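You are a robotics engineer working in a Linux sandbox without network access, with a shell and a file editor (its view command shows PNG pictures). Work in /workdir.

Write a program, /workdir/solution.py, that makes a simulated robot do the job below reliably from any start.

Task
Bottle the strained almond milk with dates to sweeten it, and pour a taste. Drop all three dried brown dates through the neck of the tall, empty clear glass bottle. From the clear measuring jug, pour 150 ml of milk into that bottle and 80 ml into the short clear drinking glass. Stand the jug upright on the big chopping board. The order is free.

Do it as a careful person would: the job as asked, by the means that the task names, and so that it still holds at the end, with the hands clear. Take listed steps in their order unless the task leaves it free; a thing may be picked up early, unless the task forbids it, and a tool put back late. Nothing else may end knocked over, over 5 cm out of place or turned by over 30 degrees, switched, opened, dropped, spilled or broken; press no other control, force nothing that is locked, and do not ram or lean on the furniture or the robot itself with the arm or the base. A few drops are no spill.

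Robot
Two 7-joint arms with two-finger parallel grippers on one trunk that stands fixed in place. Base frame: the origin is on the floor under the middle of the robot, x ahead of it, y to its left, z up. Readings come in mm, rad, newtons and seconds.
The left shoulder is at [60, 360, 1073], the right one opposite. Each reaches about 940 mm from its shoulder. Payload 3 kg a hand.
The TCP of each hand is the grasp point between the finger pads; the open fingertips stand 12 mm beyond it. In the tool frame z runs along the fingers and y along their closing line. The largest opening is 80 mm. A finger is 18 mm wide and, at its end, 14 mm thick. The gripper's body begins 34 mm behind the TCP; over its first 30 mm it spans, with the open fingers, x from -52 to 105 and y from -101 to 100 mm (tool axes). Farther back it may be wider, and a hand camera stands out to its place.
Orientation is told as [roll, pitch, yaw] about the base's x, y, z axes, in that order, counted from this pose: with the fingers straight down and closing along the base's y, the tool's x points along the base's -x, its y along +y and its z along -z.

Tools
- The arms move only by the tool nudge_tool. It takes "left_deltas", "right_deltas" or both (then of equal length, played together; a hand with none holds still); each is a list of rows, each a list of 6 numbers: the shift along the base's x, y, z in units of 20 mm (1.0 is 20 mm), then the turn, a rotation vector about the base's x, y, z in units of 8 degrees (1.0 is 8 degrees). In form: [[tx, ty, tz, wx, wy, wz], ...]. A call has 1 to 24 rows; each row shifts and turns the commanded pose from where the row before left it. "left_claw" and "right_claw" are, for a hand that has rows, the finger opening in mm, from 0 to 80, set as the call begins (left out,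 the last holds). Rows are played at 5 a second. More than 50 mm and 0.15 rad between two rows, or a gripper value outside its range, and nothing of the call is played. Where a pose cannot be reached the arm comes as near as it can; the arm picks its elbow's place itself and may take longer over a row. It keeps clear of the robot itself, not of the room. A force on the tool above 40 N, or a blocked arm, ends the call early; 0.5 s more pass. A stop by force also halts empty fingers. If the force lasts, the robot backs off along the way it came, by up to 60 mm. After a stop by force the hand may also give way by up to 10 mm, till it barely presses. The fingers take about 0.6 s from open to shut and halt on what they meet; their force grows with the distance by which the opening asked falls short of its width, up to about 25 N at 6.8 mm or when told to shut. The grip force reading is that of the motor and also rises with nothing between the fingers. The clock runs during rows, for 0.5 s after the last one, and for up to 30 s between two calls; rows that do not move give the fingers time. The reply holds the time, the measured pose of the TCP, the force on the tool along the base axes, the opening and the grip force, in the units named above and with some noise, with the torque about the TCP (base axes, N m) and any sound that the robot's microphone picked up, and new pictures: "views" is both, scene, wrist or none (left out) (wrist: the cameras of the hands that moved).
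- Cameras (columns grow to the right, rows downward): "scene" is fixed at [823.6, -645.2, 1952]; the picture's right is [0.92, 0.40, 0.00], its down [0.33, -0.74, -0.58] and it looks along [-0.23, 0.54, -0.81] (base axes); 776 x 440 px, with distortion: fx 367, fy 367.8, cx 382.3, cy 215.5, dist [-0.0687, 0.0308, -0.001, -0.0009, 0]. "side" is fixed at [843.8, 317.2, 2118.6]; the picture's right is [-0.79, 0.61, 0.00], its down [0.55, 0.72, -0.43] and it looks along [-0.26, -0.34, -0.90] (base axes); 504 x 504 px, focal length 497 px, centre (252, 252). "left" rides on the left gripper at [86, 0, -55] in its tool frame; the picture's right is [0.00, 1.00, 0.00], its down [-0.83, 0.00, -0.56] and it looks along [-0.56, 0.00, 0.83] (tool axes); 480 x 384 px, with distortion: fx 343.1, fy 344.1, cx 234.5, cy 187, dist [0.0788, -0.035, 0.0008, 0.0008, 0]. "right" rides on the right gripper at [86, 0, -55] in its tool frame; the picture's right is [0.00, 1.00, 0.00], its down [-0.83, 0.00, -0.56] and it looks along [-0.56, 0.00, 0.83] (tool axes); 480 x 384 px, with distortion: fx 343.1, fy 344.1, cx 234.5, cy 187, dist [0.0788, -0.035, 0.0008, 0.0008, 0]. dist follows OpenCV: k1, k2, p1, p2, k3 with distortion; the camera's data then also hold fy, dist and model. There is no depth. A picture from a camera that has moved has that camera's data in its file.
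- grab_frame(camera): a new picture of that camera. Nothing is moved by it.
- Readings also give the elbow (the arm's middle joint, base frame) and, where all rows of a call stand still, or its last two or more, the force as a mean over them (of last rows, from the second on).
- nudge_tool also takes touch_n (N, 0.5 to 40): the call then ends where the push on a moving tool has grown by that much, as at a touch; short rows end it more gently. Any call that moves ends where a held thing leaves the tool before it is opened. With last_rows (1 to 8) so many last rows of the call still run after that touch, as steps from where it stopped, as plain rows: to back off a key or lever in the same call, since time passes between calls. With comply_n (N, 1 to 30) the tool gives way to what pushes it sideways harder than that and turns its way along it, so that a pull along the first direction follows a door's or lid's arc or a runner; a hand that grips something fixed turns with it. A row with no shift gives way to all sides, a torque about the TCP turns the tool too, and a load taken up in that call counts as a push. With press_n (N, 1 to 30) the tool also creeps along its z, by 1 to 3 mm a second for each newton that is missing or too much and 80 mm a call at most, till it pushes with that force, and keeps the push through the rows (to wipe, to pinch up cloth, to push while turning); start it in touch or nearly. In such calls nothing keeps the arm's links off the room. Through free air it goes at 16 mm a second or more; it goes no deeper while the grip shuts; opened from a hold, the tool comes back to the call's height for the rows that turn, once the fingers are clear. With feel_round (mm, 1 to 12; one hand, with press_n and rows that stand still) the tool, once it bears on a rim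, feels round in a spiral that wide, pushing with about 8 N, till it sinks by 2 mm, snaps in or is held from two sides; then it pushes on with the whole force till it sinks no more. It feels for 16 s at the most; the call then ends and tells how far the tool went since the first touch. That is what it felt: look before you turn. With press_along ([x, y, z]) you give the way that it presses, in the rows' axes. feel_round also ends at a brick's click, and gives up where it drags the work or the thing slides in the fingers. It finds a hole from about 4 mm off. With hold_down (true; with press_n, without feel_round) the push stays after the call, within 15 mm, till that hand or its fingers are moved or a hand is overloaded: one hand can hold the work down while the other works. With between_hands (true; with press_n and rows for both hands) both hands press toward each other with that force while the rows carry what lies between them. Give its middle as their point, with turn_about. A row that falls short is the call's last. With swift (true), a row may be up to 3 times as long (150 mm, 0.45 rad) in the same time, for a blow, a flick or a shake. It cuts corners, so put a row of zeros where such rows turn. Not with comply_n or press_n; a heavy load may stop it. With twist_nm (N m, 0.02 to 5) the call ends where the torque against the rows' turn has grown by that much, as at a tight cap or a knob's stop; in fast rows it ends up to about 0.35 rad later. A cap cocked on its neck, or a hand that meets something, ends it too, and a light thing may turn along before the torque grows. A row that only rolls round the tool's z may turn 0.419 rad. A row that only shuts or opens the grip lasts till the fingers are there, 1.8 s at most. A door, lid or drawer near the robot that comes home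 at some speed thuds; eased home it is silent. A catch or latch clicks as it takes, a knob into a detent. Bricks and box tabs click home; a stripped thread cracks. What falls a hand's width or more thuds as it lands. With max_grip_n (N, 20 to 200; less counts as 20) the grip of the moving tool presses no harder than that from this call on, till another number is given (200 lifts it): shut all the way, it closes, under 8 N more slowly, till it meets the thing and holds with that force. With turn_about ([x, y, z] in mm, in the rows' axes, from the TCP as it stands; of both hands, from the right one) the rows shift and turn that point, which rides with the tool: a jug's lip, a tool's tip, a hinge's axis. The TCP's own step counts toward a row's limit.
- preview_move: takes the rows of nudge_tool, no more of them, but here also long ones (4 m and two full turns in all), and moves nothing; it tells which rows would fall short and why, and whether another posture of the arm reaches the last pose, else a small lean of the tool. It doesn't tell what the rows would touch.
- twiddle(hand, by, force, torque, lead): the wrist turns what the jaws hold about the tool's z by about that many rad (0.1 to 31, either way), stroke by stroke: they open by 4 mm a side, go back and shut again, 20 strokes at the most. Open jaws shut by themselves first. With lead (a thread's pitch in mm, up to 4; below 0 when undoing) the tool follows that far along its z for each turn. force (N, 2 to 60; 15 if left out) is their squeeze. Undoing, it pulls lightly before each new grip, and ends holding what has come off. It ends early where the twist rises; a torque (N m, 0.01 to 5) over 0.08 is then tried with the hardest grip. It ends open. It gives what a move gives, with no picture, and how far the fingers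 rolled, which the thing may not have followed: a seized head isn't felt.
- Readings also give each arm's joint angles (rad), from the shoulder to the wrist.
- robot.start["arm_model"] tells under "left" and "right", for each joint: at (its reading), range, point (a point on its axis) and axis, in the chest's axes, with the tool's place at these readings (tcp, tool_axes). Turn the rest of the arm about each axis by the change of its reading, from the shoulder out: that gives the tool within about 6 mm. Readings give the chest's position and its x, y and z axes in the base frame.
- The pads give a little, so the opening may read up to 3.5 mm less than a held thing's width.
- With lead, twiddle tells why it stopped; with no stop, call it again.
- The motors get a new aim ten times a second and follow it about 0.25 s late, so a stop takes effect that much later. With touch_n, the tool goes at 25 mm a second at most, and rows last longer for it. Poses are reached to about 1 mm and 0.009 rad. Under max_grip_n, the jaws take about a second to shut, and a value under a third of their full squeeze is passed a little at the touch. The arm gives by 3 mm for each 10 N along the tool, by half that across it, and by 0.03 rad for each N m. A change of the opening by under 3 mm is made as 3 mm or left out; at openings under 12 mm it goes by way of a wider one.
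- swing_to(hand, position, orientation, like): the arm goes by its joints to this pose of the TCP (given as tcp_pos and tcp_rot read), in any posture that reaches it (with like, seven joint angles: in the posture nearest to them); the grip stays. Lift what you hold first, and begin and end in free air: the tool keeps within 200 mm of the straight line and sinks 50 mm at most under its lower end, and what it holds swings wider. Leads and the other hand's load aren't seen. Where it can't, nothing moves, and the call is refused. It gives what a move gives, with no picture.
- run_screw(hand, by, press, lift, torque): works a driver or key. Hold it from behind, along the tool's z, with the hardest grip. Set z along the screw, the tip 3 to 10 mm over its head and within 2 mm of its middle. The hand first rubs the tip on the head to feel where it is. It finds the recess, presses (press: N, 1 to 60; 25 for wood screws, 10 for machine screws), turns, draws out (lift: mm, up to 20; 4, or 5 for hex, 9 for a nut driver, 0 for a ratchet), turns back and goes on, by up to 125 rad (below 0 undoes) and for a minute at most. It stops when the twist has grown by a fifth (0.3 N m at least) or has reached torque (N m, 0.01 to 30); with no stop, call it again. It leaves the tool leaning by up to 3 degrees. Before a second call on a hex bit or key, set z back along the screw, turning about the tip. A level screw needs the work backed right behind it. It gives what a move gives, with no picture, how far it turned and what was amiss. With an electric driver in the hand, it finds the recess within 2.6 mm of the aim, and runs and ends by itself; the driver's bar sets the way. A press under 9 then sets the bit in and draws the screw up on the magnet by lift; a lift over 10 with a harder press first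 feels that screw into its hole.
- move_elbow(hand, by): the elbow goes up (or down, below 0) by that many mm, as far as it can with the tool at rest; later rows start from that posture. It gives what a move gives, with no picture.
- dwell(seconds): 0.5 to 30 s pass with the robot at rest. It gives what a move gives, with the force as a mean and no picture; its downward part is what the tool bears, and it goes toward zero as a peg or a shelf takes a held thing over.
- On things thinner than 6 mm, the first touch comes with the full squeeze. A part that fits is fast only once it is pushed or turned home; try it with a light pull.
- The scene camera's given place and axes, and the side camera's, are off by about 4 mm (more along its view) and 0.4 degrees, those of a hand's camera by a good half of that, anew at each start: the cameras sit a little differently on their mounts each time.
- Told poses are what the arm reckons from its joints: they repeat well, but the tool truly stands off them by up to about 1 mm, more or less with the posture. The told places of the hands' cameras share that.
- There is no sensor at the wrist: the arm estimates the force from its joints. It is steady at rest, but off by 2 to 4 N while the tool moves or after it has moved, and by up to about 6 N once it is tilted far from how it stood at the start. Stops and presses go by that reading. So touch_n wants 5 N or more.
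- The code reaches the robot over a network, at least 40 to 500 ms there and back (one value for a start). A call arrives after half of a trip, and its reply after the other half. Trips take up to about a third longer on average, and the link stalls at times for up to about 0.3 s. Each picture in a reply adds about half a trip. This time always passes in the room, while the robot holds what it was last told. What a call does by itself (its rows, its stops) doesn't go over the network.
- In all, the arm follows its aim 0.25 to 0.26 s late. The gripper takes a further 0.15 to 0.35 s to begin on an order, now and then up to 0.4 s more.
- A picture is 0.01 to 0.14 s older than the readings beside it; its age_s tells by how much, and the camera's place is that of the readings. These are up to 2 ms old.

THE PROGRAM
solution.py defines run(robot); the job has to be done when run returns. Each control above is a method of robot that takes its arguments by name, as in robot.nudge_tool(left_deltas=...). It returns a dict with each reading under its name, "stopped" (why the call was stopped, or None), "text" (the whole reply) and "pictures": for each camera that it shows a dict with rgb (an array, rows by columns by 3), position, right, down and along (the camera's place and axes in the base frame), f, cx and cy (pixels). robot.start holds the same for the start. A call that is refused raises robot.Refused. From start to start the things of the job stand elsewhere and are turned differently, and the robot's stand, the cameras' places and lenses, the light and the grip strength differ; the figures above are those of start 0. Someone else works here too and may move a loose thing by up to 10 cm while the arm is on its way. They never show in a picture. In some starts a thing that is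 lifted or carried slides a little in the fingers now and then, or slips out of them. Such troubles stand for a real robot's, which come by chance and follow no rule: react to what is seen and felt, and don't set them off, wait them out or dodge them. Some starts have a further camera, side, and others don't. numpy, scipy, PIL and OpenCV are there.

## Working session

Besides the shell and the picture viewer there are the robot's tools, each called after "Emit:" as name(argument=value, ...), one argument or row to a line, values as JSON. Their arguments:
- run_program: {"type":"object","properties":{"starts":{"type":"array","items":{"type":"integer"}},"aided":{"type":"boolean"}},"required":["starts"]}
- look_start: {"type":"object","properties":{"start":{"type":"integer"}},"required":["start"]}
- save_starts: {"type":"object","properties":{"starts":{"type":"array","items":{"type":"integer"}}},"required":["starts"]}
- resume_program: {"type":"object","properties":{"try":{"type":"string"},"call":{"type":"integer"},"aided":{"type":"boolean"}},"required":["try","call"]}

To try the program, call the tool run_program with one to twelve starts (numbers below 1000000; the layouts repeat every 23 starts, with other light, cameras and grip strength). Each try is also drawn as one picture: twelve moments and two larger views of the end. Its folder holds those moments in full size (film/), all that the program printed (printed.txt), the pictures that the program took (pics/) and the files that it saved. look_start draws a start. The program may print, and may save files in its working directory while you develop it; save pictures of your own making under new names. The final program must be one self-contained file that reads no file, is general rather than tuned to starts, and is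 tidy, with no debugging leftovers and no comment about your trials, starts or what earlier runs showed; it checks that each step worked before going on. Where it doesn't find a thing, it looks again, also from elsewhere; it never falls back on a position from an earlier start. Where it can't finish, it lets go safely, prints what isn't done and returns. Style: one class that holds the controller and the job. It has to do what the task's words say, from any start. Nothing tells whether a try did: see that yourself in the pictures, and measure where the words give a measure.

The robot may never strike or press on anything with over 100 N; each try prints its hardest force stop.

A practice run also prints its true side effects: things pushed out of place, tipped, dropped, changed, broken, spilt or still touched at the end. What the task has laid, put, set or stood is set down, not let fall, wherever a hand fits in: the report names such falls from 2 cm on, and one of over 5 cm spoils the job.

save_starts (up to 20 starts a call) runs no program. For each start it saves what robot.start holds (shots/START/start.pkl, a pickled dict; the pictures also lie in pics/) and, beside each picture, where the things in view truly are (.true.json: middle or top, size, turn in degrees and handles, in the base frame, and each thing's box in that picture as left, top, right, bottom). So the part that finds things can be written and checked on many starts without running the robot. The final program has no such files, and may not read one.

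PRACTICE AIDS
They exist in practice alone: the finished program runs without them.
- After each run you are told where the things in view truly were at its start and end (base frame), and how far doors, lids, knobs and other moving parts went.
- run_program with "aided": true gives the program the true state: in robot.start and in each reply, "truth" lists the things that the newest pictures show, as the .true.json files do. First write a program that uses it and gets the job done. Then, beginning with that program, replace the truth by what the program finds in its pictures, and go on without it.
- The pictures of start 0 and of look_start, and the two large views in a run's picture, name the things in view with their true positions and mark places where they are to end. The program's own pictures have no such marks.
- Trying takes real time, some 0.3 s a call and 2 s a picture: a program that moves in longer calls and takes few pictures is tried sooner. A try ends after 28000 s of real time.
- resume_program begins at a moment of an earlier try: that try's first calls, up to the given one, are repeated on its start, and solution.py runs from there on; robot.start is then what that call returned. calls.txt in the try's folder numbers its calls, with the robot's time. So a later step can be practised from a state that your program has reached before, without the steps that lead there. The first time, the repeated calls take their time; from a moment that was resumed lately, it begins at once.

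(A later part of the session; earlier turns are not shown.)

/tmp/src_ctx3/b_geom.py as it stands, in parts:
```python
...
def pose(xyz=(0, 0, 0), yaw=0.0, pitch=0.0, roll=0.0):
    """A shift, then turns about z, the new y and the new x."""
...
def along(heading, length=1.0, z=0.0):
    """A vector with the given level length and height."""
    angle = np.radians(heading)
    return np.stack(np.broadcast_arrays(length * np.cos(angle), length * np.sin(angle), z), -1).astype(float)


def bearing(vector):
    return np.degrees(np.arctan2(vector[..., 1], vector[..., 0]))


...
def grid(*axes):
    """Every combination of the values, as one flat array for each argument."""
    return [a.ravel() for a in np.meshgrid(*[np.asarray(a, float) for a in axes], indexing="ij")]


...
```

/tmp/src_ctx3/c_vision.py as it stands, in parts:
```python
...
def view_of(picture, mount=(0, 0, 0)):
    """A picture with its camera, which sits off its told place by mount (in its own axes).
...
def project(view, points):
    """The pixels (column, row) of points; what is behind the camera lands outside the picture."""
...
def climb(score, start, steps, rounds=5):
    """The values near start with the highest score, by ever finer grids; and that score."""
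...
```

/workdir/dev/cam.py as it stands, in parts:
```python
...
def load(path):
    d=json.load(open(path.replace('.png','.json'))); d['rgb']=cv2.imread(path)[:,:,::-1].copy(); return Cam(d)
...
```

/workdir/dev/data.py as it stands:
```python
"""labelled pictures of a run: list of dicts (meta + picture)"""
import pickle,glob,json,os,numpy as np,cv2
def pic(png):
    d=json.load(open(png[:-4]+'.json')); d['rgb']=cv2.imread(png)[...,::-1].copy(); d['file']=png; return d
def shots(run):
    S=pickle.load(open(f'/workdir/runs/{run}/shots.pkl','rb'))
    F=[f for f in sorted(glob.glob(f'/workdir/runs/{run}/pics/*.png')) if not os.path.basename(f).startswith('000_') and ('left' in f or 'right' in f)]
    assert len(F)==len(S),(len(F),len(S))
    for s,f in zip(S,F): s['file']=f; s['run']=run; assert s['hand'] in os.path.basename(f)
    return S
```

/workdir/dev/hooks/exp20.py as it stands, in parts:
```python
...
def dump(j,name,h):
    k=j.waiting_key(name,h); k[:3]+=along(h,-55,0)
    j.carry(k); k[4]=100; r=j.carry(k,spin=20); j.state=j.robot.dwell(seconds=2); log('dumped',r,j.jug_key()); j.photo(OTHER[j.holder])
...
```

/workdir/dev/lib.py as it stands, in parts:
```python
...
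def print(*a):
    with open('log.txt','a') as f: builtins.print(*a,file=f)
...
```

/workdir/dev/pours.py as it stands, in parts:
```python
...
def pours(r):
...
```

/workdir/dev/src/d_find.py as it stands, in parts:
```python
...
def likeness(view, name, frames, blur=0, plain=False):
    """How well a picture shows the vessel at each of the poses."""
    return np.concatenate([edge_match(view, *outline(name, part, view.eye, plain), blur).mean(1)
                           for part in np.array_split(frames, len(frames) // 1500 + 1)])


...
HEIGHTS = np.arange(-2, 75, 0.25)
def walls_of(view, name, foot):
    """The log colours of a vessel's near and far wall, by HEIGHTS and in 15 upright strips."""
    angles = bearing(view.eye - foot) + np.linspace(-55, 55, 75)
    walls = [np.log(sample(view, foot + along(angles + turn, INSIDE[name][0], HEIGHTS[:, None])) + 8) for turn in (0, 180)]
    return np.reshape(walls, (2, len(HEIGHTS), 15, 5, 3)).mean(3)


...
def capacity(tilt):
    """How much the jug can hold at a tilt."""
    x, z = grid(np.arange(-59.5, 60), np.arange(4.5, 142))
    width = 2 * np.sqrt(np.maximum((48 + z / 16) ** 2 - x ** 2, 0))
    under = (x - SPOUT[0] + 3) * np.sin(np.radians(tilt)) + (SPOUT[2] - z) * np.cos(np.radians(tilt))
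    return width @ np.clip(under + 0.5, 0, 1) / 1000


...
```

```bash
cd /workdir/dev; cat > t25.py <<'EOF'
from pours import *
ALL=[S for r in sorted(os.listdir('/workdir/runs')) if r[:3] in('019','020') for S in pours(r)]
pickle.dump(ALL,open('/tmp/allpours.pkl','wb'))
for S in ALL:
    name=S['name']; e=view_of(pic(S['empty']),S['mount']); foot=S['foot']
    h=bearing(foot-e.eye); B=np.array([along(h),along(h+90),[0,0,1]])
    sc=lambda rows,blur=0: likeness(e,name,pose(foot+rows@B),blur)
    T=np.transpose(grid(np.arange(-24,25,4),np.arange(-6,7,1.5),np.arange(-8,9,1.5)))
    x,q=climb(sc,T[sc(T).argmax()],(2,.75,.75),4); f2=foot+x@B
    out=[]
    for f in (foot,f2):
        fl=[]
        for p in S['rows'][-8:]:
            w=walls_of(view_of(pic(p['file']),S['mount']),name,f)
            rise=4*ndimage.gaussian_filter1d(np.median(w[0].mean(2),1),3,order=1)
            rise*=np.abs(HEIGHTS-10)<9; i=rise.argmax()
            wt=np.maximum(rise/rise[i]-.6,0)*(np.abs(HEIGHTS-HEIGHTS[i])<2.5); fl.append((np.average(HEIGHTS,weights=wt),rise[i]))
        out.append(np.median(fl,0))
    print(S['run'],name,'dist %.0f dip %.0f'%(np.linalg.norm((foot-e.eye)[:2]),np.degrees(np.arctan2(e.eye[2]-foot[2],np.linalg.norm((foot-e.eye)[:2])))),x,round(q,2),round(sc(np.zeros((1,3)))[0],2),*out)
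EOF
python3 t25.py
```

```text
019_start54 bottle dist 363 dip 35 [ 2.   -0.28  1.  ] 0.56 0.51 [3.95 0.41] [1.52 0.42]
019_start55 bottle dist 356 dip 35 [ 3.25  0.   -1.25] 0.69 0.68 [4.48 0.18] [3.18 0.18]
019_start55 glass dist 292 dip 41 [10.    0.19 -6.88] 0.79 0.74 [9.68 0.23] [7.2  0.22]
019_start56 bottle dist 359 dip 35 [ 7.25 -1.41 -1.25] 0.6 0.58 [4.78 0.29] [1.36 0.14]
019_start56 glass dist 295 dip 41 [11.75  0.19 -7.72] 0.69 0.68 [9.28 0.2 ] [5.97 0.2 ]
019_start57 bottle dist 365 dip 35 [ 4.75 -0.09 -0.97] 0.62 0.61 [4.9  0.32] [2.23 0.32]
019_start57 glass dist 303 dip 41 [ 8.5   0.28 -5.19] 0.79 0.76 [8.74 0.04] [6.08 0.04]
019_start59 bottle dist 353 dip 35 [ 3.75  0.47 -2.28] 0.63 0.6 [4.6  0.13] [3.9  0.13]
020_start54 bottle dist 355 dip 35 [ 9.    0.19 -0.59] 0.67 0.6 [9.09 0.45] [2.69 0.45]
020_start55 bottle dist 350 dip 36 [10.25 -1.03 -0.97] 0.68 0.6 [9.26 0.37] [1.98 0.31]
020_start56 bottle dist 355 dip 36 [ 5.5  -0.38 -0.69] 0.66 0.63 [8.75 0.32] [4.98 0.3 ]
020_start57 bottle dist 362 dip 35 [ 4.5   0.47 -0.31] 0.68 0.66 [7.31 0.33] [4.15 0.32]
020_start59 bottle dist 356 dip 35 [ 1.5   3.19 -2.56] 0.64 0.54 [2.91 0.23] [3.52 0.27]
020_start62 bottle dist 355 dip 35 [ 4.75  0.66 -2.19] 0.63 0.6 [6.97 0.23] [5.53 0.23]
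020_start64 bottle dist 352 dip 36 [ 6.25  0.   -2.  ] 0.65 0.63 [7.87 0.29] [4.85 0.28]
020_start65 bottle dist 355 dip 35 [ 5.    0.94 -1.16] 0.65 0.62 [7.97 0.27] [5.56 0.25]
020_start67 bottle dist 351 dip 36 [ 7.5   1.88 -2.09] 0.66 0.59 [6.51 0.38] [2.99 0.35]
020_start69 bottle dist 356 dip 35 [ 8.5   0.47 -1.81] 0.56 0.52 [8.4  0.15] [3.67 0.15]
020_start70 bottle dist 353 dip 35 [ 4.5   0.75 -3.12] 0.65 0.62 [5.01 0.35] [4.52 0.4 ]
020_start72 bottle dist 354 dip 35 [ 3.75 -0.19 -1.06] 0.68 0.67 [7.97 0.29] [6.08 0.28]
```

```bash
cd /workdir/dev; cat > t26.py <<'EOF'
from pours import *
ALL=pickle.load(open('/tmp/allpours.pkl','rb'))
HEIGHTS=np.arange(-6,75,.25)
exec(open('src/d_find.py').read().split('def walls_of')[1].split('def milk_depth')[0].join(['def walls_of','']))
for S in ALL:
    S['E']=walls_of(view_of(pic(S['empty']),S['mount']),S['name'],S['foot']).astype(np.float32)
    S['W']=[walls_of(view_of(pic(p['file']),S['mount']),S['name'],S['foot']).astype(np.float32) for p in S['rows']]
pickle.dump(ALL,open('/tmp/allwalls.pkl','wb'))
import matplotlib; print(matplotlib.__version__)
EOF
python3 t26.py; python3 -c "
from env import *
print([(t,round(capacity(t))) for t in range(38,90,4)])"
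```

```text
[(38, 708), (42, 639), (46, 563), (50, 478), (54, 386), (58, 298), (62, 219), (66, 150), (70, 91), (74, 45), (78, 13), (82, 0), (86, 0)]Traceback (most recent call last):
  File "/workdir/dev/t26.py", line 9, in <module>
    import matplotlib; print(matplotlib.__version__)
    ^^^^^^^^^^^^^^^^^
ModuleNotFoundError: No module named 'matplotlib'
```

```bash
cd /workdir/dev; cat > t27.py <<'EOF'
from env import *
ALL=pickle.load(open('/tmp/allwalls.pkl','rb'))
HEIGHTS=np.arange(-6,75,.25)
def trace(gain, stiffness):
    """The smooth line through the strips (columns) that gathers the most gain, as a row for each strip."""
    rows = np.arange(len(gain))
    bend = stiffness * np.abs(np.subtract.outer(rows, rows) / 4) ** 1.3
    totals = [gain[:, 0]]
    for strip in gain.T[1:]:
        totals.append(strip + (totals[-1] - bend).max(1))
    line = [totals[-1].argmax()]
    for total in totals[-2::-1]:
        line.append((total - bend[line[-1]]).argmax())
    return np.array(line[::-1])
def floor_of(walls, empty):
    light=ndimage.gaussian_filter(walls[0].mean(2),(2,.7))
    above=np.roll(ndimage.minimum_filter1d(light,13,axis=0),-10,0)
    step=above-np.roll(light,4,0)
    span=HEIGHTS<15
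    line=trace(step[span],0.1)
    rise=4*ndimage.gaussian_filter(walls[0].mean(2),(3,.7),order=(1,0))
    near=np.abs(np.arange(len(HEIGHTS))[:,None]-line)<9
    w=np.maximum(rise/np.maximum((rise*near).max(0),1e-6)-.6,0)*near+1e-9
    return (HEIGHTS@w)/w.sum(0), step[line,np.arange(15)].mean()
if __name__=='__main__':
  for S in ALL:
    R=[floor_of(w,S['E']) for w in [S['E']]+S['W']]
    k=max(0,len(R)-24)
    print(S['run'][2:],S['name'],'E %.1f/%.2f |'%(R[0][0].mean(),R[0][1]),' '.join('%.1f/%.0f'%(f.mean(),100*q) for f,q in R[1+k:]))
EOF
python3 t27.py
```

```text
9_start54 bottle E 13.3/0.23 | 3.5/62 3.2/87 3.1/86 3.1/89 3.1/89 3.1/88 3.2/89 3.1/86 3.2/87 3.1/85 3.1/84 3.1/83 3.2/83 3.2/84 3.1/83 3.2/85 3.2/84 3.2/84 3.2/83 3.1/82 3.2/82 3.1/82 3.3/77
9_start55 bottle E -0.1/0.16 | -0.0/16 4.3/11 4.3/11 4.3/11 4.4/31 4.4/57 4.2/64 4.1/64 4.1/65 4.1/64 4.1/65 4.1/64 4.1/64 4.2/63 4.1/63 4.2/64 4.2/63 4.2/49 4.2/49 4.3/48 4.5/41 4.5/41 4.6/40
9_start55 glass E 34.4/0.12 | 31.8/11 31.8/11 31.8/10 29.2/10 24.1/11 11.4/5 9.2/52 9.2/52 9.2/52 9.1/52 9.2/51 9.2/52 9.2/52 9.8/47 9.7/47 9.7/47 9.7/48
9_start56 bottle E 4.5/0.10 | 4.5/10 4.4/11 4.5/11 4.5/11 4.5/22 4.7/44 4.6/51 4.4/62 4.3/61 4.3/62 4.3/62 4.3/61 4.3/62 4.3/61 4.3/61 4.4/61 4.4/60 4.3/61 4.3/61 4.3/62 4.7/40 4.7/40 4.7/40
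9_start56 glass E 12.4/0.10 | 12.2/10 14.2/10 14.0/9 12.4/10 14.2/10 10.5/29 8.9/44 9.0/44 9.0/44 8.9/43 8.9/43 8.9/43 9.0/44 9.0/43 9.0/44 2.2/-0 9.4/39 9.5/39 9.5/39 9.4/39
9_start57 bottle E 4.6/0.14 | 4.8/14 4.7/15 4.8/20 4.9/42 4.9/56 4.6/67 4.6/68 4.7/63 4.6/67 4.7/67 4.6/66 4.6/67 4.7/66 4.7/66 4.7/65 4.7/66 4.7/65 4.6/65 4.6/65 4.7/67 5.0/43 5.0/43 4.9/43
9_start57 glass E 34.4/0.23 | 9.2/50 9.1/51 9.1/52 9.1/51 9.1/51 9.1/51 9.1/50 9.1/51 9.1/51 9.1/51 9.4/48 9.6/48 9.6/48 9.6/48 9.6/48 34.4/9 34.4/9 8.1/4 9.8/5 8.3/4 7.9/3 9.6/3 9.7/4
9_start59 bottle E -1.8/0.15 | 4.1/52 4.2/51 4.2/48 4.2/48 4.2/48 4.3/48 4.2/47 4.3/47 4.3/45 4.3/44 4.2/42 4.2/42 4.4/39 4.3/38 4.3/38 4.2/33 4.4/34 4.3/33 4.5/33 4.4/33 4.6/31 4.7/29 4.6/30
0_start54 bottle E 4.0/0.12 | 4.7/11 8.8/6 8.8/8 8.9/8 23.8/6 8.9/7 9.0/22 9.0/35 8.7/83 8.7/92 8.6/96 8.6/95 8.6/95 8.6/95 8.6/94 8.6/93 8.6/92 8.7/91 8.7/93 9.1/95 9.0/96 9.0/95 9.0/95
0_start55 bottle E 4.6/0.17 | 4.2/18 4.6/18 4.6/18 4.6/18 9.0/13 9.1/53 8.7/67 8.8/66 8.8/65 8.9/65 9.0/65 8.9/64 8.8/67 8.8/66 8.8/66 9.0/47
0_start56 bottle E 6.6/0.05 | 6.6/5 6.6/5 6.5/6 4.6/5 6.6/5 8.3/10 8.1/54 8.2/63 8.3/62 8.2/60 8.2/60 8.3/60 8.3/63 8.6/68 8.6/68 8.6/68
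0_start57 bottle E 2.0/0.08 | 1.7/8 1.4/9 1.6/9 1.6/9 1.5/9 2.5/14 7.3/24 7.4/55 7.1/68 7.1/68 7.1/67 7.0/67 7.1/67 7.1/66 7.0/66 7.1/66 7.1/65 7.1/65 7.1/65 7.0/67 7.5/72 7.4/72 7.4/72
0_start59 bottle E -1.0/0.06 | -1.1/6 -1.1/6 -1.2/7 13.8/8 2.3/30 2.2/50 2.1/50 2.0/50 2.1/49 2.1/48 2.2/47 2.0/48 2.2/54 2.4/54 2.4/54 2.3/54
0_start62 bottle E 0.7/0.09 | 0.7/9 0.6/9 0.6/9 0.6/10 6.9/20 6.6/46 6.7/48 6.6/47 6.6/48 6.6/47 6.6/47 6.6/46 7.1/54 6.9/53 6.9/53 6.9/53
0_start64 bottle E 3.1/0.18 | 2.7/19 2.6/18 2.8/18 2.7/18 3.2/22 7.5/56 7.3/74 7.1/73 7.2/72 7.2/73 7.3/71 7.3/71 7.5/51 7.5/52 7.5/52 7.5/51
0_start65 bottle E 2.0/0.10 | 1.9/10 2.1/10 2.0/10 2.1/10 2.1/9 2.1/10 2.1/10 8.3/22 8.1/45 7.9/54 8.0/58 7.9/59 7.8/58 7.9/58 8.0/57 7.9/57 8.0/57 7.9/56 7.9/56 7.9/59 8.2/63 8.2/63 8.2/63
0_start67 bottle E 14.7/0.19 | 0.4/8 0.4/8 0.5/8 0.4/9 0.3/8 0.4/8 0.4/8 0.5/8 6.6/32 6.5/54 6.3/75 6.2/74 6.3/72 6.3/74 6.2/73 6.3/72 6.3/72 6.3/71 6.2/71 6.3/74 6.6/81 6.6/80 6.6/81
0_start69 bottle E 2.8/0.09 | 8.1/5 8.1/6 8.0/6 8.0/5 8.0/7 8.2/44 8.0/42 8.0/42 8.0/41 8.2/40 8.1/39 8.1/39 8.3/24 8.3/24 8.3/25 8.3/25
0_start70 bottle E 0.5/0.21 | 0.5/21 0.5/22 0.5/22 0.5/21 0.5/21 0.9/28 4.9/67 4.7/81 4.7/80 4.7/78 4.7/76 4.8/77 4.8/83 4.9/45 4.9/46 4.9/46
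0_start72 bottle E 2.2/0.07 | 2.0/8 1.9/8 1.9/8 2.0/8 1.9/7 7.9/21 7.7/48 7.6/63 7.6/61 7.6/59 7.6/58 7.7/56 7.8/60 8.0/66 8.0/67 8.0/67
```

```bash
cd /workdir/dev; cat > gauge.py <<'EOF'
HEIGHTS = np.arange(-6, 75, 0.25)


def trace(gain, stiffness):
    """The smooth line through the strips (columns) that gathers the most gain, as a row for each strip."""
    rows = np.arange(len(gain))
    bend = stiffness * np.abs(np.subtract.outer(rows, rows) / 4) ** 1.3
    totals = [gain[:, 0]]
    for strip in gain.T[1:]:
        totals.append(strip + (totals[-1] - bend).max(1))
    line = [totals[-1].argmax()]
    for total in totals[-2::-1]:
        line.append((total - bend[line[-1]]).argmax())
    return np.array(line[::-1])


def milk_floor(walls, empty):
    """For each strip, the height at which milk rests on its dark shadow; None where no such edge has appeared."""
    light, light_empty = (ndimage.gaussian_filter(w[0].mean(2), (2, 0.7)) for w in (walls, empty))
    step, step_empty = (np.roll(ndimage.minimum_filter1d(w, 13, axis=0), -10, 0) - np.roll(w, 4, 0)
                        for w in (light, light_empty))
    gain = (step - np.maximum(step_empty, 0))[HEIGHTS < 15]
    line = trace(gain, 0.1)
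    if np.median(gain[line, np.arange(len(line))]) < 0.15:
        return None
    rise = ndimage.gaussian_filter1d(light, 2.2, axis=0, order=1) * (np.abs(HEIGHTS[:, None] - HEIGHTS[line]) < 2.2)
    weights = np.maximum(rise - 0.6 * rise.max(0), 0) + 1e-9 * (HEIGHTS[:, None] == HEIGHTS[line])
    return HEIGHTS @ weights / weights.sum(0)


def milk_depth(walls, floor, most):
    """How deep the milk stands: from its floor to the first edge above, which may be wavy; and how plain that is."""
    change = 4 * ndimage.gaussian_filter(walls, (0, 4, 0.9, 0), order=(0, 1, 0, 0))
    grey = change.mean(3, keepdims=True)
    strength = np.sqrt(grey[..., 0] ** 2 + 8 * ((change - grey) ** 2).mean(3))
    depths = np.arange(2, max(most, 8), 0.25)
    near, far = (np.transpose([np.interp(low + depths, HEIGHTS, strip) for low, strip in zip(floor, side.T)])
                 for side in strength / (strength + 0.015))
    near *= np.maximum.accumulate(np.diff(near, axis=0, prepend=1) > 0)
    below = np.maximum.accumulate(np.vstack([np.zeros((16, len(floor))), near]))[:len(near)]
    gain = near - 0.6 * below + 0.5 * ndimage.maximum_filter1d(np.median(far, 1), 17)[:, None]
    line = trace(gain, 0.05)
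    return depths[line].mean(), (near - 0.6*below)[line, np.arange(len(line))].mean()
EOF
cat > t28.py <<'EOF'
from env import *
exec(open('gauge.py').read())
ALL=pickle.load(open('/tmp/allwalls.pkl','rb'))
for S in ALL:
    floor=None; out=[]; S['D']=[]
    for p,w in zip(S['rows'],S['W']):
        f=milk_floor(w,S['E']); floor=floor if f is None else f
        if floor is None: S['D'].append(0); continue
        d,q=milk_depth(w,floor,55); S['D'].append(d); out.append('%.0f°%s%.1f/%.0f'%(p['tilt'],'*' if f is None else ' ',d,100*q))
    print(S['run'][2:],S['name'],' '.join(out[:26]))
    del S['W']
pickle.dump(ALL,open('/tmp/alldepth.pkl','wb'))
EOF
python3 t28.py
```

```text
9_start54 bottle 48° 5.9/69 48°*6.5/72 49° 5.0/76 50°*4.5/73 51°*4.4/75 51°*5.2/74 52°*4.3/73 53°*4.9/74 54°*4.3/74 55°*4.8/76 55°*4.7/75 56°*5.2/76 57°*4.3/79 58°*4.0/73 59° 5.2/74 59° 4.5/77 60° 7.4/85 61° 9.0/71 62° 14.4/60 63° 19.8/64 64° 21.2/62 65° 28.4/60 67° 28.1/64 68° 33.4/59 69° 35.8/57 70° 38.8/62
9_start55 bottle 59° 4.6/88 60° 4.5/60 61° 7.2/79 62° 8.0/84 63° 14.5/66 64° 17.1/69 64° 21.3/65 66° 22.1/66 67° 25.5/67 68° 26.5/67 68° 26.0/68 68° 25.8/67 70° 29.7/60 71° 25.4/62 72° 38.3/60 64° 37.0/63 65° 36.1/69 65° 36.2/67 65° 36.1/71
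9_start55 glass 74° 6.2/67 75° 11.5/52 77° 15.3/54 79° 22.1/55 80° 25.9/57 81° 28.9/55 81° 30.2/58 73° 29.6/61 70° 29.6/61 70° 29.7/61 70° 29.8/60
9_start56 bottle 59° 6.3/76 60° 6.2/69 61° 4.0/69 62° 9.2/77 62° 12.2/63 63° 17.5/66 64° 18.8/67 64° 20.8/65 65° 23.4/67 66° 22.0/68 67° 24.4/65 68° 24.6/65 68° 25.5/65 69° 32.6/66 62° 38.5/65 63° 35.0/66 63° 35.2/67 63° 35.3/68
9_start56 glass 70° 6.1/73 71° 7.8/72 72° 10.8/61 73° 15.8/60 75° 21.2/54 76° 26.1/59 76° 26.9/61 76° 29.8/59 76° 28.9/60 76° 29.5/61 76°*30.0/69 68° 30.7/63 69° 30.6/64 69° 30.6/64 69° 30.6/63
9_start57 bottle 58° 4.7/76 59° 5.0/73 60° 6.0/82 60° 9.9/71 61° 13.7/59 61° 11.3/72 62° 15.5/71 63° 18.7/67 63° 21.4/66 64° 24.9/67 65° 22.0/61 65° 29.2/68 65° 21.4/67 65° 26.2/68 66° 30.2/69 66° 32.6/69 60° 34.5/69 61° 34.2/70 61° 34.1/69 61° 34.3/70
9_start57 glass 68° 5.0/43 69° 5.8/68 70° 9.9/62 70° 14.2/55 71° 17.3/55 72° 21.9/53 73° 23.1/55 73° 25.5/55 73° 27.3/50 73° 29.1/50 73° 30.1/50 65° 29.1/55 67° 29.2/54 68° 29.2/54 70° 29.0/56 71° 29.2/54 73°*29.7/47 73°*30.7/51 76°*34.1/50 78°*39.8/49 80°*45.6/47 83°*51.7/50 86°*54.8/42 88°*21.6/4
9_start59 bottle 60° 5.8/75 61° 5.0/78 62° 7.6/84 62° 8.7/71 63° 8.7/64 64° 17.3/63 65° 16.4/63 65° 20.0/65 66° 23.2/68 67° 20.9/68 68° 22.5/67 68° 25.0/60 69° 21.6/66 70° 22.0/63 71° 18.4/61 72° 20.4/63 73° 23.6/62 74° 23.3/65 75° 24.6/53 77° 22.2/53 77° 23.9/62 80° 33.7/53 72° 30.3/64 74° 29.1/60 76° 29.6/63 78° 32.7/61
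0_start54 bottle 58° 4.2/81 59° 6.0/72 60° 5.0/78 61° 6.3/81 61° 7.8/79 62° 12.9/66 63° 13.6/68 64° 17.7/61 65° 19.9/65 65° 24.0/63 66° 25.7/66 67° 27.5/63 67° 29.5/64 59° 28.2/63 59° 28.3/62 59° 28.3/63 59° 28.1/64
0_start55 bottle 60° 4.7/81 62° 8.3/73 64° 13.8/68 65° 20.4/67 67° 24.5/62 68° 30.2/70 68° 30.0/65 60° 34.9/69 60° 34.0/68 60° 31.5/69 60° 33.0/68
0_start56 bottle 62° 5.9/76 64° 8.4/78 65° 12.9/62 67° 19.6/65 68° 24.9/64 68° 26.7/66 60° 27.6/67 60° 27.4/66 60° 27.2/68 60° 27.4/65
0_start57 bottle 58° 4.2/68 59° 6.5/62 60° 7.6/78 61° 7.4/77 61° 10.7/73 62° 14.2/67 63° 15.1/66 64° 16.7/57 65° 20.6/66 65° 23.4/63 66° 26.6/68 67° 29.0/67 67° 30.2/69 59° 30.4/66 59° 29.6/68 59° 29.9/64 59° 29.7/66
0_start59 bottle 59° 5.5/78 60° 7.5/75 62° 10.5/65 64° 16.0/66 65° 21.0/66 67° 27.4/65 68° 30.5/65 68° 32.3/64 60° 33.8/67 60° 33.5/66 60° 33.6/66 60° 33.6/67
0_start62 bottle 59° 5.5/72 60° 6.2/79 62° 9.1/72 64° 15.0/65 65° 19.8/65 67° 25.4/63 68° 28.6/67 68° 32.6/66 60° 31.8/65 60° 32.1/67 60° 32.0/67 60° 31.8/66
0_start64 bottle 60° 4.2/79 62° 8.0/79 64° 15.2/62 65° 21.3/65 67° 26.9/62 68° 28.5/63 68° 33.4/65 60° 33.6/68 60° 34.3/68 60° 34.2/69 60° 34.1/70
0_start65 bottle 59° 5.9/76 60° 8.8/54 61° 5.8/82 61° 6.8/82 62° 9.5/71 63° 11.7/72 64° 16.3/68 65° 18.0/66 65° 21.5/71 66° 22.6/69 67° 23.9/70 67° 25.7/69 59° 26.0/70 59° 25.2/70 59° 25.3/70 59° 25.3/71
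0_start67 bottle 60° 5.5/82 61° 5.4/74 61° 5.5/74 62° 8.0/77 63° 10.3/70 64° 12.1/63 65° 15.3/63 65° 17.5/64 66° 21.9/64 67° 24.0/65 67° 26.2/66 59° 24.1/65 59° 24.4/68 59° 24.2/67 59° 24.2/67
0_start69 bottle 60° 7.3/79 62° 7.3/79 64° 13.9/65 65° 20.0/62 67° 23.3/63 68° 28.8/56 68° 30.4/60 60° 32.1/67 60° 32.2/67 60° 32.2/64 60° 32.0/66
0_start70 bottle 62° 5.4/75 64° 7.5/70 65° 18.8/65 67° 21.3/62 68° 27.5/64 68° 27.1/58 60° 29.4/64 60° 30.9/66 60° 31.0/65 60° 30.9/67
0_start72 bottle 60° 5.2/78 62° 6.0/76 64° 7.7/71 65° 14.2/61 67° 18.0/63 68° 23.4/64 68° 26.5/61 60° 27.6/63 60° 27.3/65 60° 27.3/65 60° 27.2/65
```

```bash
cd /workdir; sed -n 26,66p runs/020_start62/calls.txt | cut -c1-150; grep -h "bottle tilt" runs/020_start{56,72}/log.txt | cut -c1-60
```

```text
26 51.8 s grab_frame
27 54.2 s nudge_tool
28 54.5 s grab_frame
29 56.3 s nudge_tool
30 56.6 s grab_frame
31 58.4 s nudge_tool
32 58.7 s grab_frame
33 60.5 s nudge_tool
34 60.8 s grab_frame
35 62.5 s nudge_tool
36 62.8 s grab_frame
37 64.6 s nudge_tool
38 64.9 s grab_frame
39 66.7 s nudge_tool
40 67.0 s grab_frame
41 68.8 s nudge_tool
42 69.1 s grab_frame
43 70.9 s nudge_tool
44 71.2 s grab_frame
45 73.0 s nudge_tool
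46 73.3 s grab_frame
47 75.1 s nudge_tool
48 75.4 s grab_frame
49 76.8 s dwell
50 77.3 s grab_frame
51 79.0 s nudge_tool
52 79.3 s grab_frame
53 81.0 s dwell
54 81.3 s grab_frame
55 82.9 s dwell
56 83.2 s grab_frame
57 84.7 s dwell
58 85.0 s grab_frame
59 87.2 s nudge_tool
60 88.6 s nudge_tool
61 93.0 s nudge_tool
62 95.8 s dwell
63 96.1 s grab_frame
   [28 t=45.7] bottle tilt 50.0 depth 0.0 [-0.14  0.69 -0.19
   [30 t=47.5] bottle tilt 54.0 depth 0.0 [-0.11  0.99 -1.19
   [32 t=49.3] bottle tilt 55.6 depth 0.0 [-0.3   0.69 -1.19
   [34 t=51.1] bottle tilt 57.2 depth 0.0 [-0.34  0.03 -1.1 
   [36 t=52.8] bottle tilt 58.8 depth 0.0 [-0.52 -0.2  -0.23
   [38 t=54.5] bottle tilt 60.4 depth 3.6 [-0.34  0.5  -1.06
   [40 t=56.3] bottle tilt 62.0 depth 5.6 [-0.32  0.53 -1.31
   [42 t=58.0] bottle tilt 63.6 depth 8.2 [-0.44 -0.21 -0.26
   [44 t=59.8] bottle tilt 65.2 depth 12.7 [-0.31  0.48 -0.4
   [46 t=61.5] bottle tilt 66.8 depth 19.1 [-0.74  0.6  -0.6
   [48 t=63.4] bottle tilt 68.4 depth 24.6 [-0.22  0.54 -0.4
   [50 t=64.8] bottle tilt 68.4 depth 26.3 [-0.12  0.54 -0.5
   [52 t=66.5] bottle tilt 60.4 depth 27.3 [-0.04  1.2  -0.5
   [54 t=68.0] bottle tilt 60.4 depth 27.1 [-0.24  1.1  -0.4
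   [56 t=69.6] bottle tilt 60.4 depth 26.9 [-0.24  1.1  -0.4
   [58 t=71.2] bottle tilt 60.4 depth 27.1 [-0.24  1.1  -0.4
   [29 t=48.9] bottle tilt 50.0 depth 0.0 [-0.36 -0.24 -0.29
   [31 t=50.4] bottle tilt 54.0 depth 0.0 [-0.82 -0.34 -0.89
   [33 t=51.9] bottle tilt 55.6 depth 4.2 [-0.72 -0.44 -0.59
   [35 t=53.5] bottle tilt 57.2 depth 3.4 [-0.86 -0.3  -0.5 
   [37 t=55.0] bottle tilt 58.8 depth 3.4 [-0.94 -0.13 -0.63
   [39 t=56.5] bottle tilt 60.4 depth 5.1 [-1.26 -0.43  0.04
   [41 t=58.0] bottle tilt 62.0 depth 5.8 [-1.13 -0.4  -0.21
   [43 t=59.5] bottle tilt 63.6 depth 7.5 [-1.45 -0.44  0.04
   [45 t=61.0] bottle tilt 65.2 depth 13.9 [-0.83 -0.15 -0.0
   [47 t=62.5] bottle tilt 66.8 depth 17.7 [-1.05 -0.33 -0.3
   [49 t=64.2] bottle tilt 68.4 depth 23.2 [-1.04  0.01 -0.4
   [51 t=65.5] bottle tilt 68.4 depth 26.3 [-1.04 -0.09 -0.2
   [53 t=67.0] bottle tilt 60.4 depth 27.7 [-0.66 -0.13  0.3
   [55 t=68.2] bottle tilt 60.4 depth 27.2 [-0.66 -0.33  0.4
   [57 t=69.5] bottle tilt 60.4 depth 27.2 [-0.66 -0.33  0.4
   [59 t=70.8] bottle tilt 60.4 depth 27.2 [-0.66 -0.33  0.4
```

```bash
cd /workdir/dev; cat > t29.py <<'EOF'
from env import *
from scipy.optimize import least_squares
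ALL=pickle.load(open('/tmp/alldepth.pkl','rb'))
V0={54:305,55:309,56:297,57:314,59:300,62:297,64:311,65:286,69:286,70:287,67:283,72:285}
REST={54:162,57:162,59:128,62:132,65:155}
TT=np.arange(30,95,.25); CAP=np.array([capacity(t) for t in TT]); cap=lambda t:np.interp(t,TT,CAP)
SS=[S for S in ALL if S['run'][:3]=='020' and int(S['run'][-2:]) in (54,56,57,59,62,65,67,72)]
for S in SS:
    n=int(S['run'][-2:]); d=np.mean(S['D'][-3:])
    if n in REST: print(n,round(d,2),V0[n]-REST[n],round((V0[n]-REST[n])/d,3))
x=np.array([(np.mean(S['D'][-3:]),V0[n]-REST[n]) for S in SS for n in [int(S['run'][-2:])] if n in REST]); G=np.polyfit(*x.T,1); print(G,np.polyval(G,x[:,0])-x[:,1])
def sim(S,dt0,k,p,lag,scale=1):
    C=[l.split() for l in open(f"/workdir/runs/{S['run']}/calls.txt") if l[0].isdigit()]
    T={int(c[0]):float(c[1]) for c in C}
    R=S['rows']; ts=[R[0]['t']-5]; tl=[R[0]['tilt']]
    for a,b in zip(R,R[1:]):
        dl=b['tilt']-a['tilt']
        if abs(dl)>.01:
            rows=np.ceil(5*abs(dl)/(10 if dl<0 else 6 if b['tilt']<54.5 else 2.5)-1e-3)
            n=b['n']-1
            while C[[int(c[0]) for c in C].index(n)][3]!='nudge_tool': n-=1
            e=T[n]-.25; ts+=[e-rows*.2,e]; tl+=[a['tilt'],b['tilt']]
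    t=np.arange(ts[0],R[-1]['t']+3,.02); c=cap(60+(np.interp(t,ts,tl)-60)*scale+dt0); V=V0[int(S['run'][-2:])]; P=np.zeros(len(t)); E=np.zeros(len(t)); q=0
    for i in range(len(t)):
        E[i]=V-q-c[i]; q+=k*max(E[i],0)**p*.02; P[i]=q
    tp=np.array([T[r['n']]-r.get('age',.08)-lag for r in R]); return np.interp(tp,t,P),np.interp(tp,t,E)
def res(v,show=False):
    out=[]
    for S,dt0 in zip(SS,v[4:]):
        P,E=sim(S,dt0,v[0],v[1],v[2],v[3]); D=np.array(S['D']); Vm=np.polyval(G,D); calm=np.array([r['calm'] for r in S['rows']])
        r=np.where(D>9,(Vm-P)*np.where(calm,2,1),0); out+=list(r)
        if show: print(S['run'][-2:],'dt %.1f'%dt0,' '.join('%.0f/%.0f(%.0f)'%(a,b*(c>0),e) for a,b,c,e in zip(P,Vm,D,E) if a>.5))
    return np.array(out)
s=least_squares(res,[.06,1.4,.3,1]+[-1]*8,diff_step=1e-3,x_scale=[.01,.05,.1,.02]+[.3]*8,max_nfev=25); print(s.x[:4],np.sqrt(np.mean(s.fun[s.fun!=0]**2))); res(s.x,True)
s=least_squares(lambda v:res(np.r_[v[0],1.4,v[1],1,v[2:]]),[.06,.3]+[-1]*8,diff_step=1e-3,max_nfev=25); print(s.x[:2],np.sqrt(np.mean(s.fun[s.fun!=0]**2))); res(np.r_[s.x[0],1.4,s.x[1],1,s.x[2:]],True)
EOF
python3 t29.py
```

```text
54 28.22 143 5.067
57 29.74 152 5.111
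59 33.56 172 5.125
62 31.96 165 5.163
65 25.26 131 5.186
[5.08 1.37] [ 1.84  0.55 -0.02 -1.15 -1.21]
[0.33 1.33 0.18 0.93] 3.6463069072721166
54 dt -0.9 5/32(5) 18/27(7) 33/33(7) 47/41(7) 62/67(7) 76/70(7) 90/91(7) 104/102(7) 116/123(7) 129/132(6) 141/141(7) 145/151(3) 146/145(-136) 146/145(-136) 146/145(-136) 146/144(-136)
56 dt -1.9 1/0(7) 18/31(20) 45/44(22) 73/67(21) 101/101(19) 124/128(21) 137/137(7) 140/142(-133) 140/140(-133) 140/139(-133) 140/140(-133)
57 dt -1.0 10/34(7) 24/40(8) 39/39(8) 54/56(8) 69/73(7) 83/78(7) 97/86(7) 110/106(7) 123/120(7) 136/137(7) 149/149(7) 152/155(3) 153/156(-134) 153/152(-136) 153/153(-136) 153/153(-136)
59 dt 0.0 5/29(16) 26/39(24) 54/55(24) 82/83(24) 108/108(23) 133/141(22) 157/157(21) 170/166(8) 172/173(-123) 172/172(-123) 172/172(-123) 172/172(-123)
62 dt -0.5 1/29(5) 19/33(18) 47/47(19) 75/78(19) 101/102(18) 127/130(17) 151/147(17) 163/167(5) 164/163(-127) 164/164(-127) 164/164(-127) 164/163(-127)
65 dt -0.6 7/46(6) 20/31(7) 35/36(7) 49/50(7) 63/61(7) 77/84(7) 90/93(7) 103/111(7) 115/116(7) 128/123(7) 131/132(3) 132/134(-132) 132/129(-134) 132/130(-134) 132/130(-134)
67 dt -0.9 2/29(2) 12/29(6) 27/30(6) 41/42(7) 55/54(7) 69/63(6) 82/79(6) 95/90(6) 108/113(6) 121/123(6) 124/134(3) 124/124(-136) 124/125(-136) 124/125(-136) 124/124(-136)
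72 dt -1.2 2/28(10) 19/32(23) 45/41(24) 72/74(24) 99/93(23) 124/120(21) 137/136(8) 140/142(-126) 140/140(-128) 140/140(-128) 140/140(-128)
[ 0.05 -0.61] 4.105832621643069
54 dt -0.4 6/32(17) 17/27(27) 29/33(26) 43/41(28) 58/67(31) 73/70(28) 87/91(28) 101/102(27) 115/123(27) 129/132(26) 142/141(23) 147/151(5) 147/145(-127) 147/145(-127) 147/145(-127) 147/144(-127)
56 dt -0.7 8/0(26) 26/31(42) 49/44(46) 75/67(51) 102/101(47) 126/128(48) 139/137(34) 140/142(-106) 140/140(-106) 140/139(-106) 140/140(-106)
57 dt -0.4 3/23(16) 11/34(25) 22/40(29) 36/39(31) 50/56(32) 65/73(33) 80/78(32) 94/86(32) 108/106(28) 123/120(31) 136/137(27) 149/149(24) 154/155(-10) 154/156(-126) 154/152(-126) 154/153(-126) 154/153(-126)
59 dt 1.5 3/0(18) 15/29(37) 35/39(48) 59/55(56) 84/83(55) 111/108(57) 135/141(53) 159/157(49) 171/166(25) 171/173(-92) 171/172(-92) 171/172(-92) 171/172(-92)
62 dt 0.5 6/29(20) 23/33(35) 46/47(42) 72/78(44) 99/102(44) 125/130(43) 150/147(41) 164/167(27) 165/163(-107) 165/164(-107) 165/164(-107) 165/163(-107)
65 dt -0.0 2/31(14) 8/46(19) 19/31(28) 32/36(30) 46/50(28) 60/61(31) 75/84(31) 88/93(27) 102/111(27) 115/116(29) 128/123(24) 132/132(6) 132/134(-124) 132/129(-124) 132/130(-124) 132/130(-124)
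67 dt -0.4 4/29(13) 12/29(21) 25/30(24) 38/42(26) 52/54(27) 66/63(26) 80/79(26) 94/90(26) 107/113(26) 121/123(22) 125/134(5) 125/124(-128) 125/125(-128) 125/125(-128) 125/124(-128)
72 dt 0.3 1/0(12) 11/28(37) 29/32(49) 52/41(55) 76/74(57) 101/93(52) 127/120(49) 139/136(25) 139/142(-98) 139/140(-98) 139/140(-98) 139/140(-98)/workdir/dev/t29.py:25: RuntimeWarning: divide by zero encountered in scalar power
  E[i]=V-q-c[i]; q+=k*max(E[i],0)**p*.02; P[i]=q
```

```bash
cd /workdir/dev; cat > t30.py <<'EOF'
from pours import *
ALL=pickle.load(open('/tmp/alldepth.pkl','rb'))
rows=[]
for run,idx in (('019_start56',[-16,-15,-6,-5,-4,-1]),('019_start57',[-25,-24,-23,-9,-8,-6]),('019_start55',[-13,-12,-11,-10,-5,-1])):
    S=[S for S in ALL if S['run']==run and S['name']=='glass'][0]; ims=[]
    for i in idx:
        p=S['rows'][i]; v=view_of(pic(p['file']),S['mount']); c,r=project(v,S['foot']+(0,0,90)); c,r=int(c),int(r)
        im=v.image[max(r-110,0):max(r-110,0)+200,c-50:c+50,::-1].astype(np.uint8)[::-1,::-1]
        im=cv2.resize(im,None,fx=2.4,fy=2.4,interpolation=cv2.INTER_CUBIC); cv2.putText(im,f"{p['tilt']:.0f} {S['D'][i]:.1f}",(8,14),0,0.5,(0,0,255),1); ims.append(im)
    rows.append(np.hstack(ims))
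cv2.imwrite('v.png',np.vstack(rows))
EOF
python3 t30.py
```

```text
(no output)
```

View /workdir/dev/v.png

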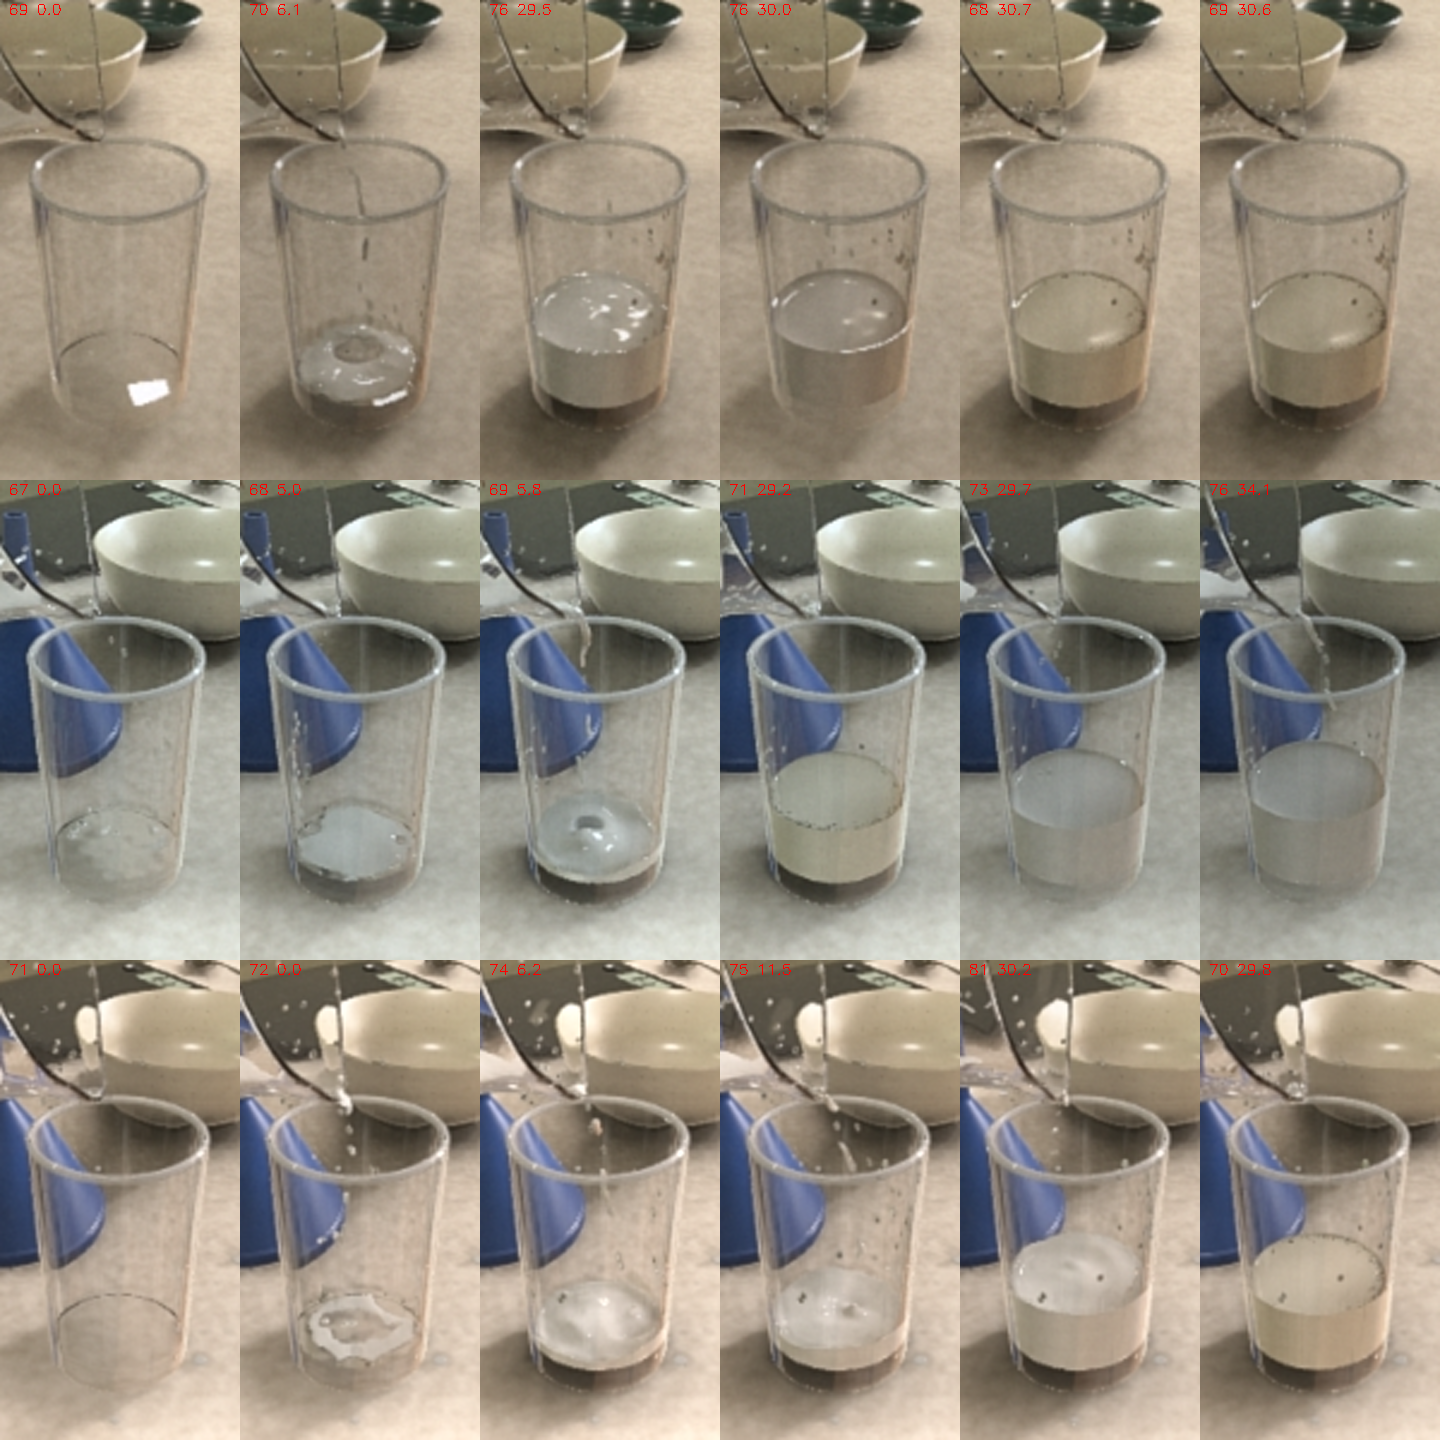

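```bash
cd /workdir/dev; cat > t31.py <<'EOF'
from env import *
exec(open('gauge.py').read())
def edges_of(walls):
    change = 4 * ndimage.gaussian_filter(walls, (0, 4, 0.9, 0), order=(0, 1, 0, 0))
    grey = change.mean(3, keepdims=True)
    strength = np.sqrt(grey[..., 0] ** 2 + 8 * ((change - grey) ** 2).mean(3))
    return strength / (strength + 0.015)
def milk_depth(walls, empty, floor, most):
    depths = np.arange(2, max(most, 8), 0.25)
    near, far, new = (np.transpose([np.interp(low + depths, HEIGHTS, strip) for low, strip in zip(floor, side.T)])
                 for side in (*edges_of(walls),edges_of(walls-empty)[0]))
    near *= np.maximum.accumulate(np.diff(near, axis=0, prepend=1) > 0)
    below = np.maximum.accumulate(np.vstack([np.zeros((16, len(floor))), near]))[:len(near)]
    gain = near - 0.6 * below + 0.5 * ndimage.maximum_filter1d(np.median(far, 1), 17)[:, None]
    line = trace(gain, 0.05)
    return depths[line].mean(), np.median(np.minimum(near,new)[line, np.arange(len(line))])
ALL=pickle.load(open('/tmp/allwalls.pkl','rb'))
for S in ALL:
    if S['name']=='bottle' and S['run'][:3]=='019': continue
    out=[];seen=False
    for p,w in zip(S['rows'],S['W']):
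        f=milk_floor(w,S['E']); seen|=f is not None
        d,q=milk_depth(w,S['E'],np.full(15,9.2 if S['name']=='glass' else 7.5),55); out.append('%s%.0f/%.0f'%('*' if f is None else '',d,100*q))
    print(S['run'][2:],S['name'],' '.join(out))
EOF
python3 t31.py
```

```text
9_start55 glass *41/17 *41/15 *41/15 *41/17 *41/14 *6/65 6/64 11/70 15/70 22/71 26/75 29/67 30/76 30/72 30/71 30/73 30/72
9_start56 glass *8/16 *8/14 *8/17 *7/14 *7/11 4/86 7/78 10/76 16/79 21/69 26/82 27/77 30/84 29/76 29/84 *30/88 31/81 31/82 31/83 31/82
9_start57 glass *32/17 *32/16 *33/16 *32/14 *32/19 *4/35 6/82 6/66 10/74 14/69 17/70 22/64 23/72 26/62 27/61 29/60 30/58 29/67 29/68 30/68 29/67 30/69 *30/57 *31/57 *35/61 *40/65 *46/70 *52/72 *55/41 *6/18
0_start54 bottle *4/78 *4/80 *4/78 *4/79 *4/79 *4/79 4/85 6/78 6/83 7/81 9/83 14/85 15/84 19/79 21/83 25/77 27/83 28/82 31/85 30/82 30/83 30/84 30/83
0_start55 bottle *4/24 *4/28 *4/39 *4/32 *4/51 5/85 10/72 15/78 22/75 26/79 32/84 32/79 36/80 35/81 33/82 34/82
0_start56 bottle *4/22 *4/23 *4/24 *4/26 *4/20 *4/40 7/80 9/83 14/81 20/80 26/82 28/83 29/83 28/81 28/82 28/82
0_start57 bottle *3/70 *4/35 *2/70 *2/72 *2/53 *3/71 5/80 6/69 7/81 7/74 10/77 14/82 15/78 16/74 20/81 23/79 26/81 29/81 30/82 30/77 29/79 30/81 30/80
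0_start59 bottle *6/18 *7/16 *6/17 *6/76 6/67 5/74 6/80 10/79 16/80 22/77 25/77 27/76 29/79 28/80 29/80 28/79
0_start62 bottle *2/23 *4/25 *3/25 *4/16 5/75 5/80 8/74 14/78 19/80 25/78 28/78 32/79 31/77 32/78 31/79 31/78
0_start64 bottle *4/30 *5/34 *4/49 *4/43 *4/56 4/73 8/78 15/70 21/75 27/76 28/75 33/81 33/81 34/82 34/82 34/82
0_start65 bottle *3/15 *4/25 *3/20 *3/13 *3/16 *3/17 *3/16 7/72 9/68 6/82 7/84 10/75 12/79 17/80 19/78 22/80 23/80 24/81 26/82 26/82 26/80 26/81 26/81
0_start67 bottle *9/31 *9/27 *9/28 *9/32 *10/31 *10/34 *8/30 *8/46 6/85 5/72 5/76 7/81 9/76 11/78 14/81 16/80 21/78 23/80 25/79 23/81 23/80 23/78 23/78
0_start69 bottle *4/78 *4/77 *4/79 *4/77 *4/78 8/78 8/79 14/79 21/74 24/75 29/74 31/74 33/79 33/80 33/80 33/80
0_start70 bottle *5/21 *5/25 *6/27 *5/21 *5/15 *5/70 6/56 7/72 16/76 18/76 25/77 25/76 26/79 28/81 28/82 28/82
0_start72 bottle *3/27 *3/32 *3/34 *3/32 *3/28 6/69 6/81 8/72 14/80 18/84 24/82 27/79 28/82 28/82 28/83 28/83
```

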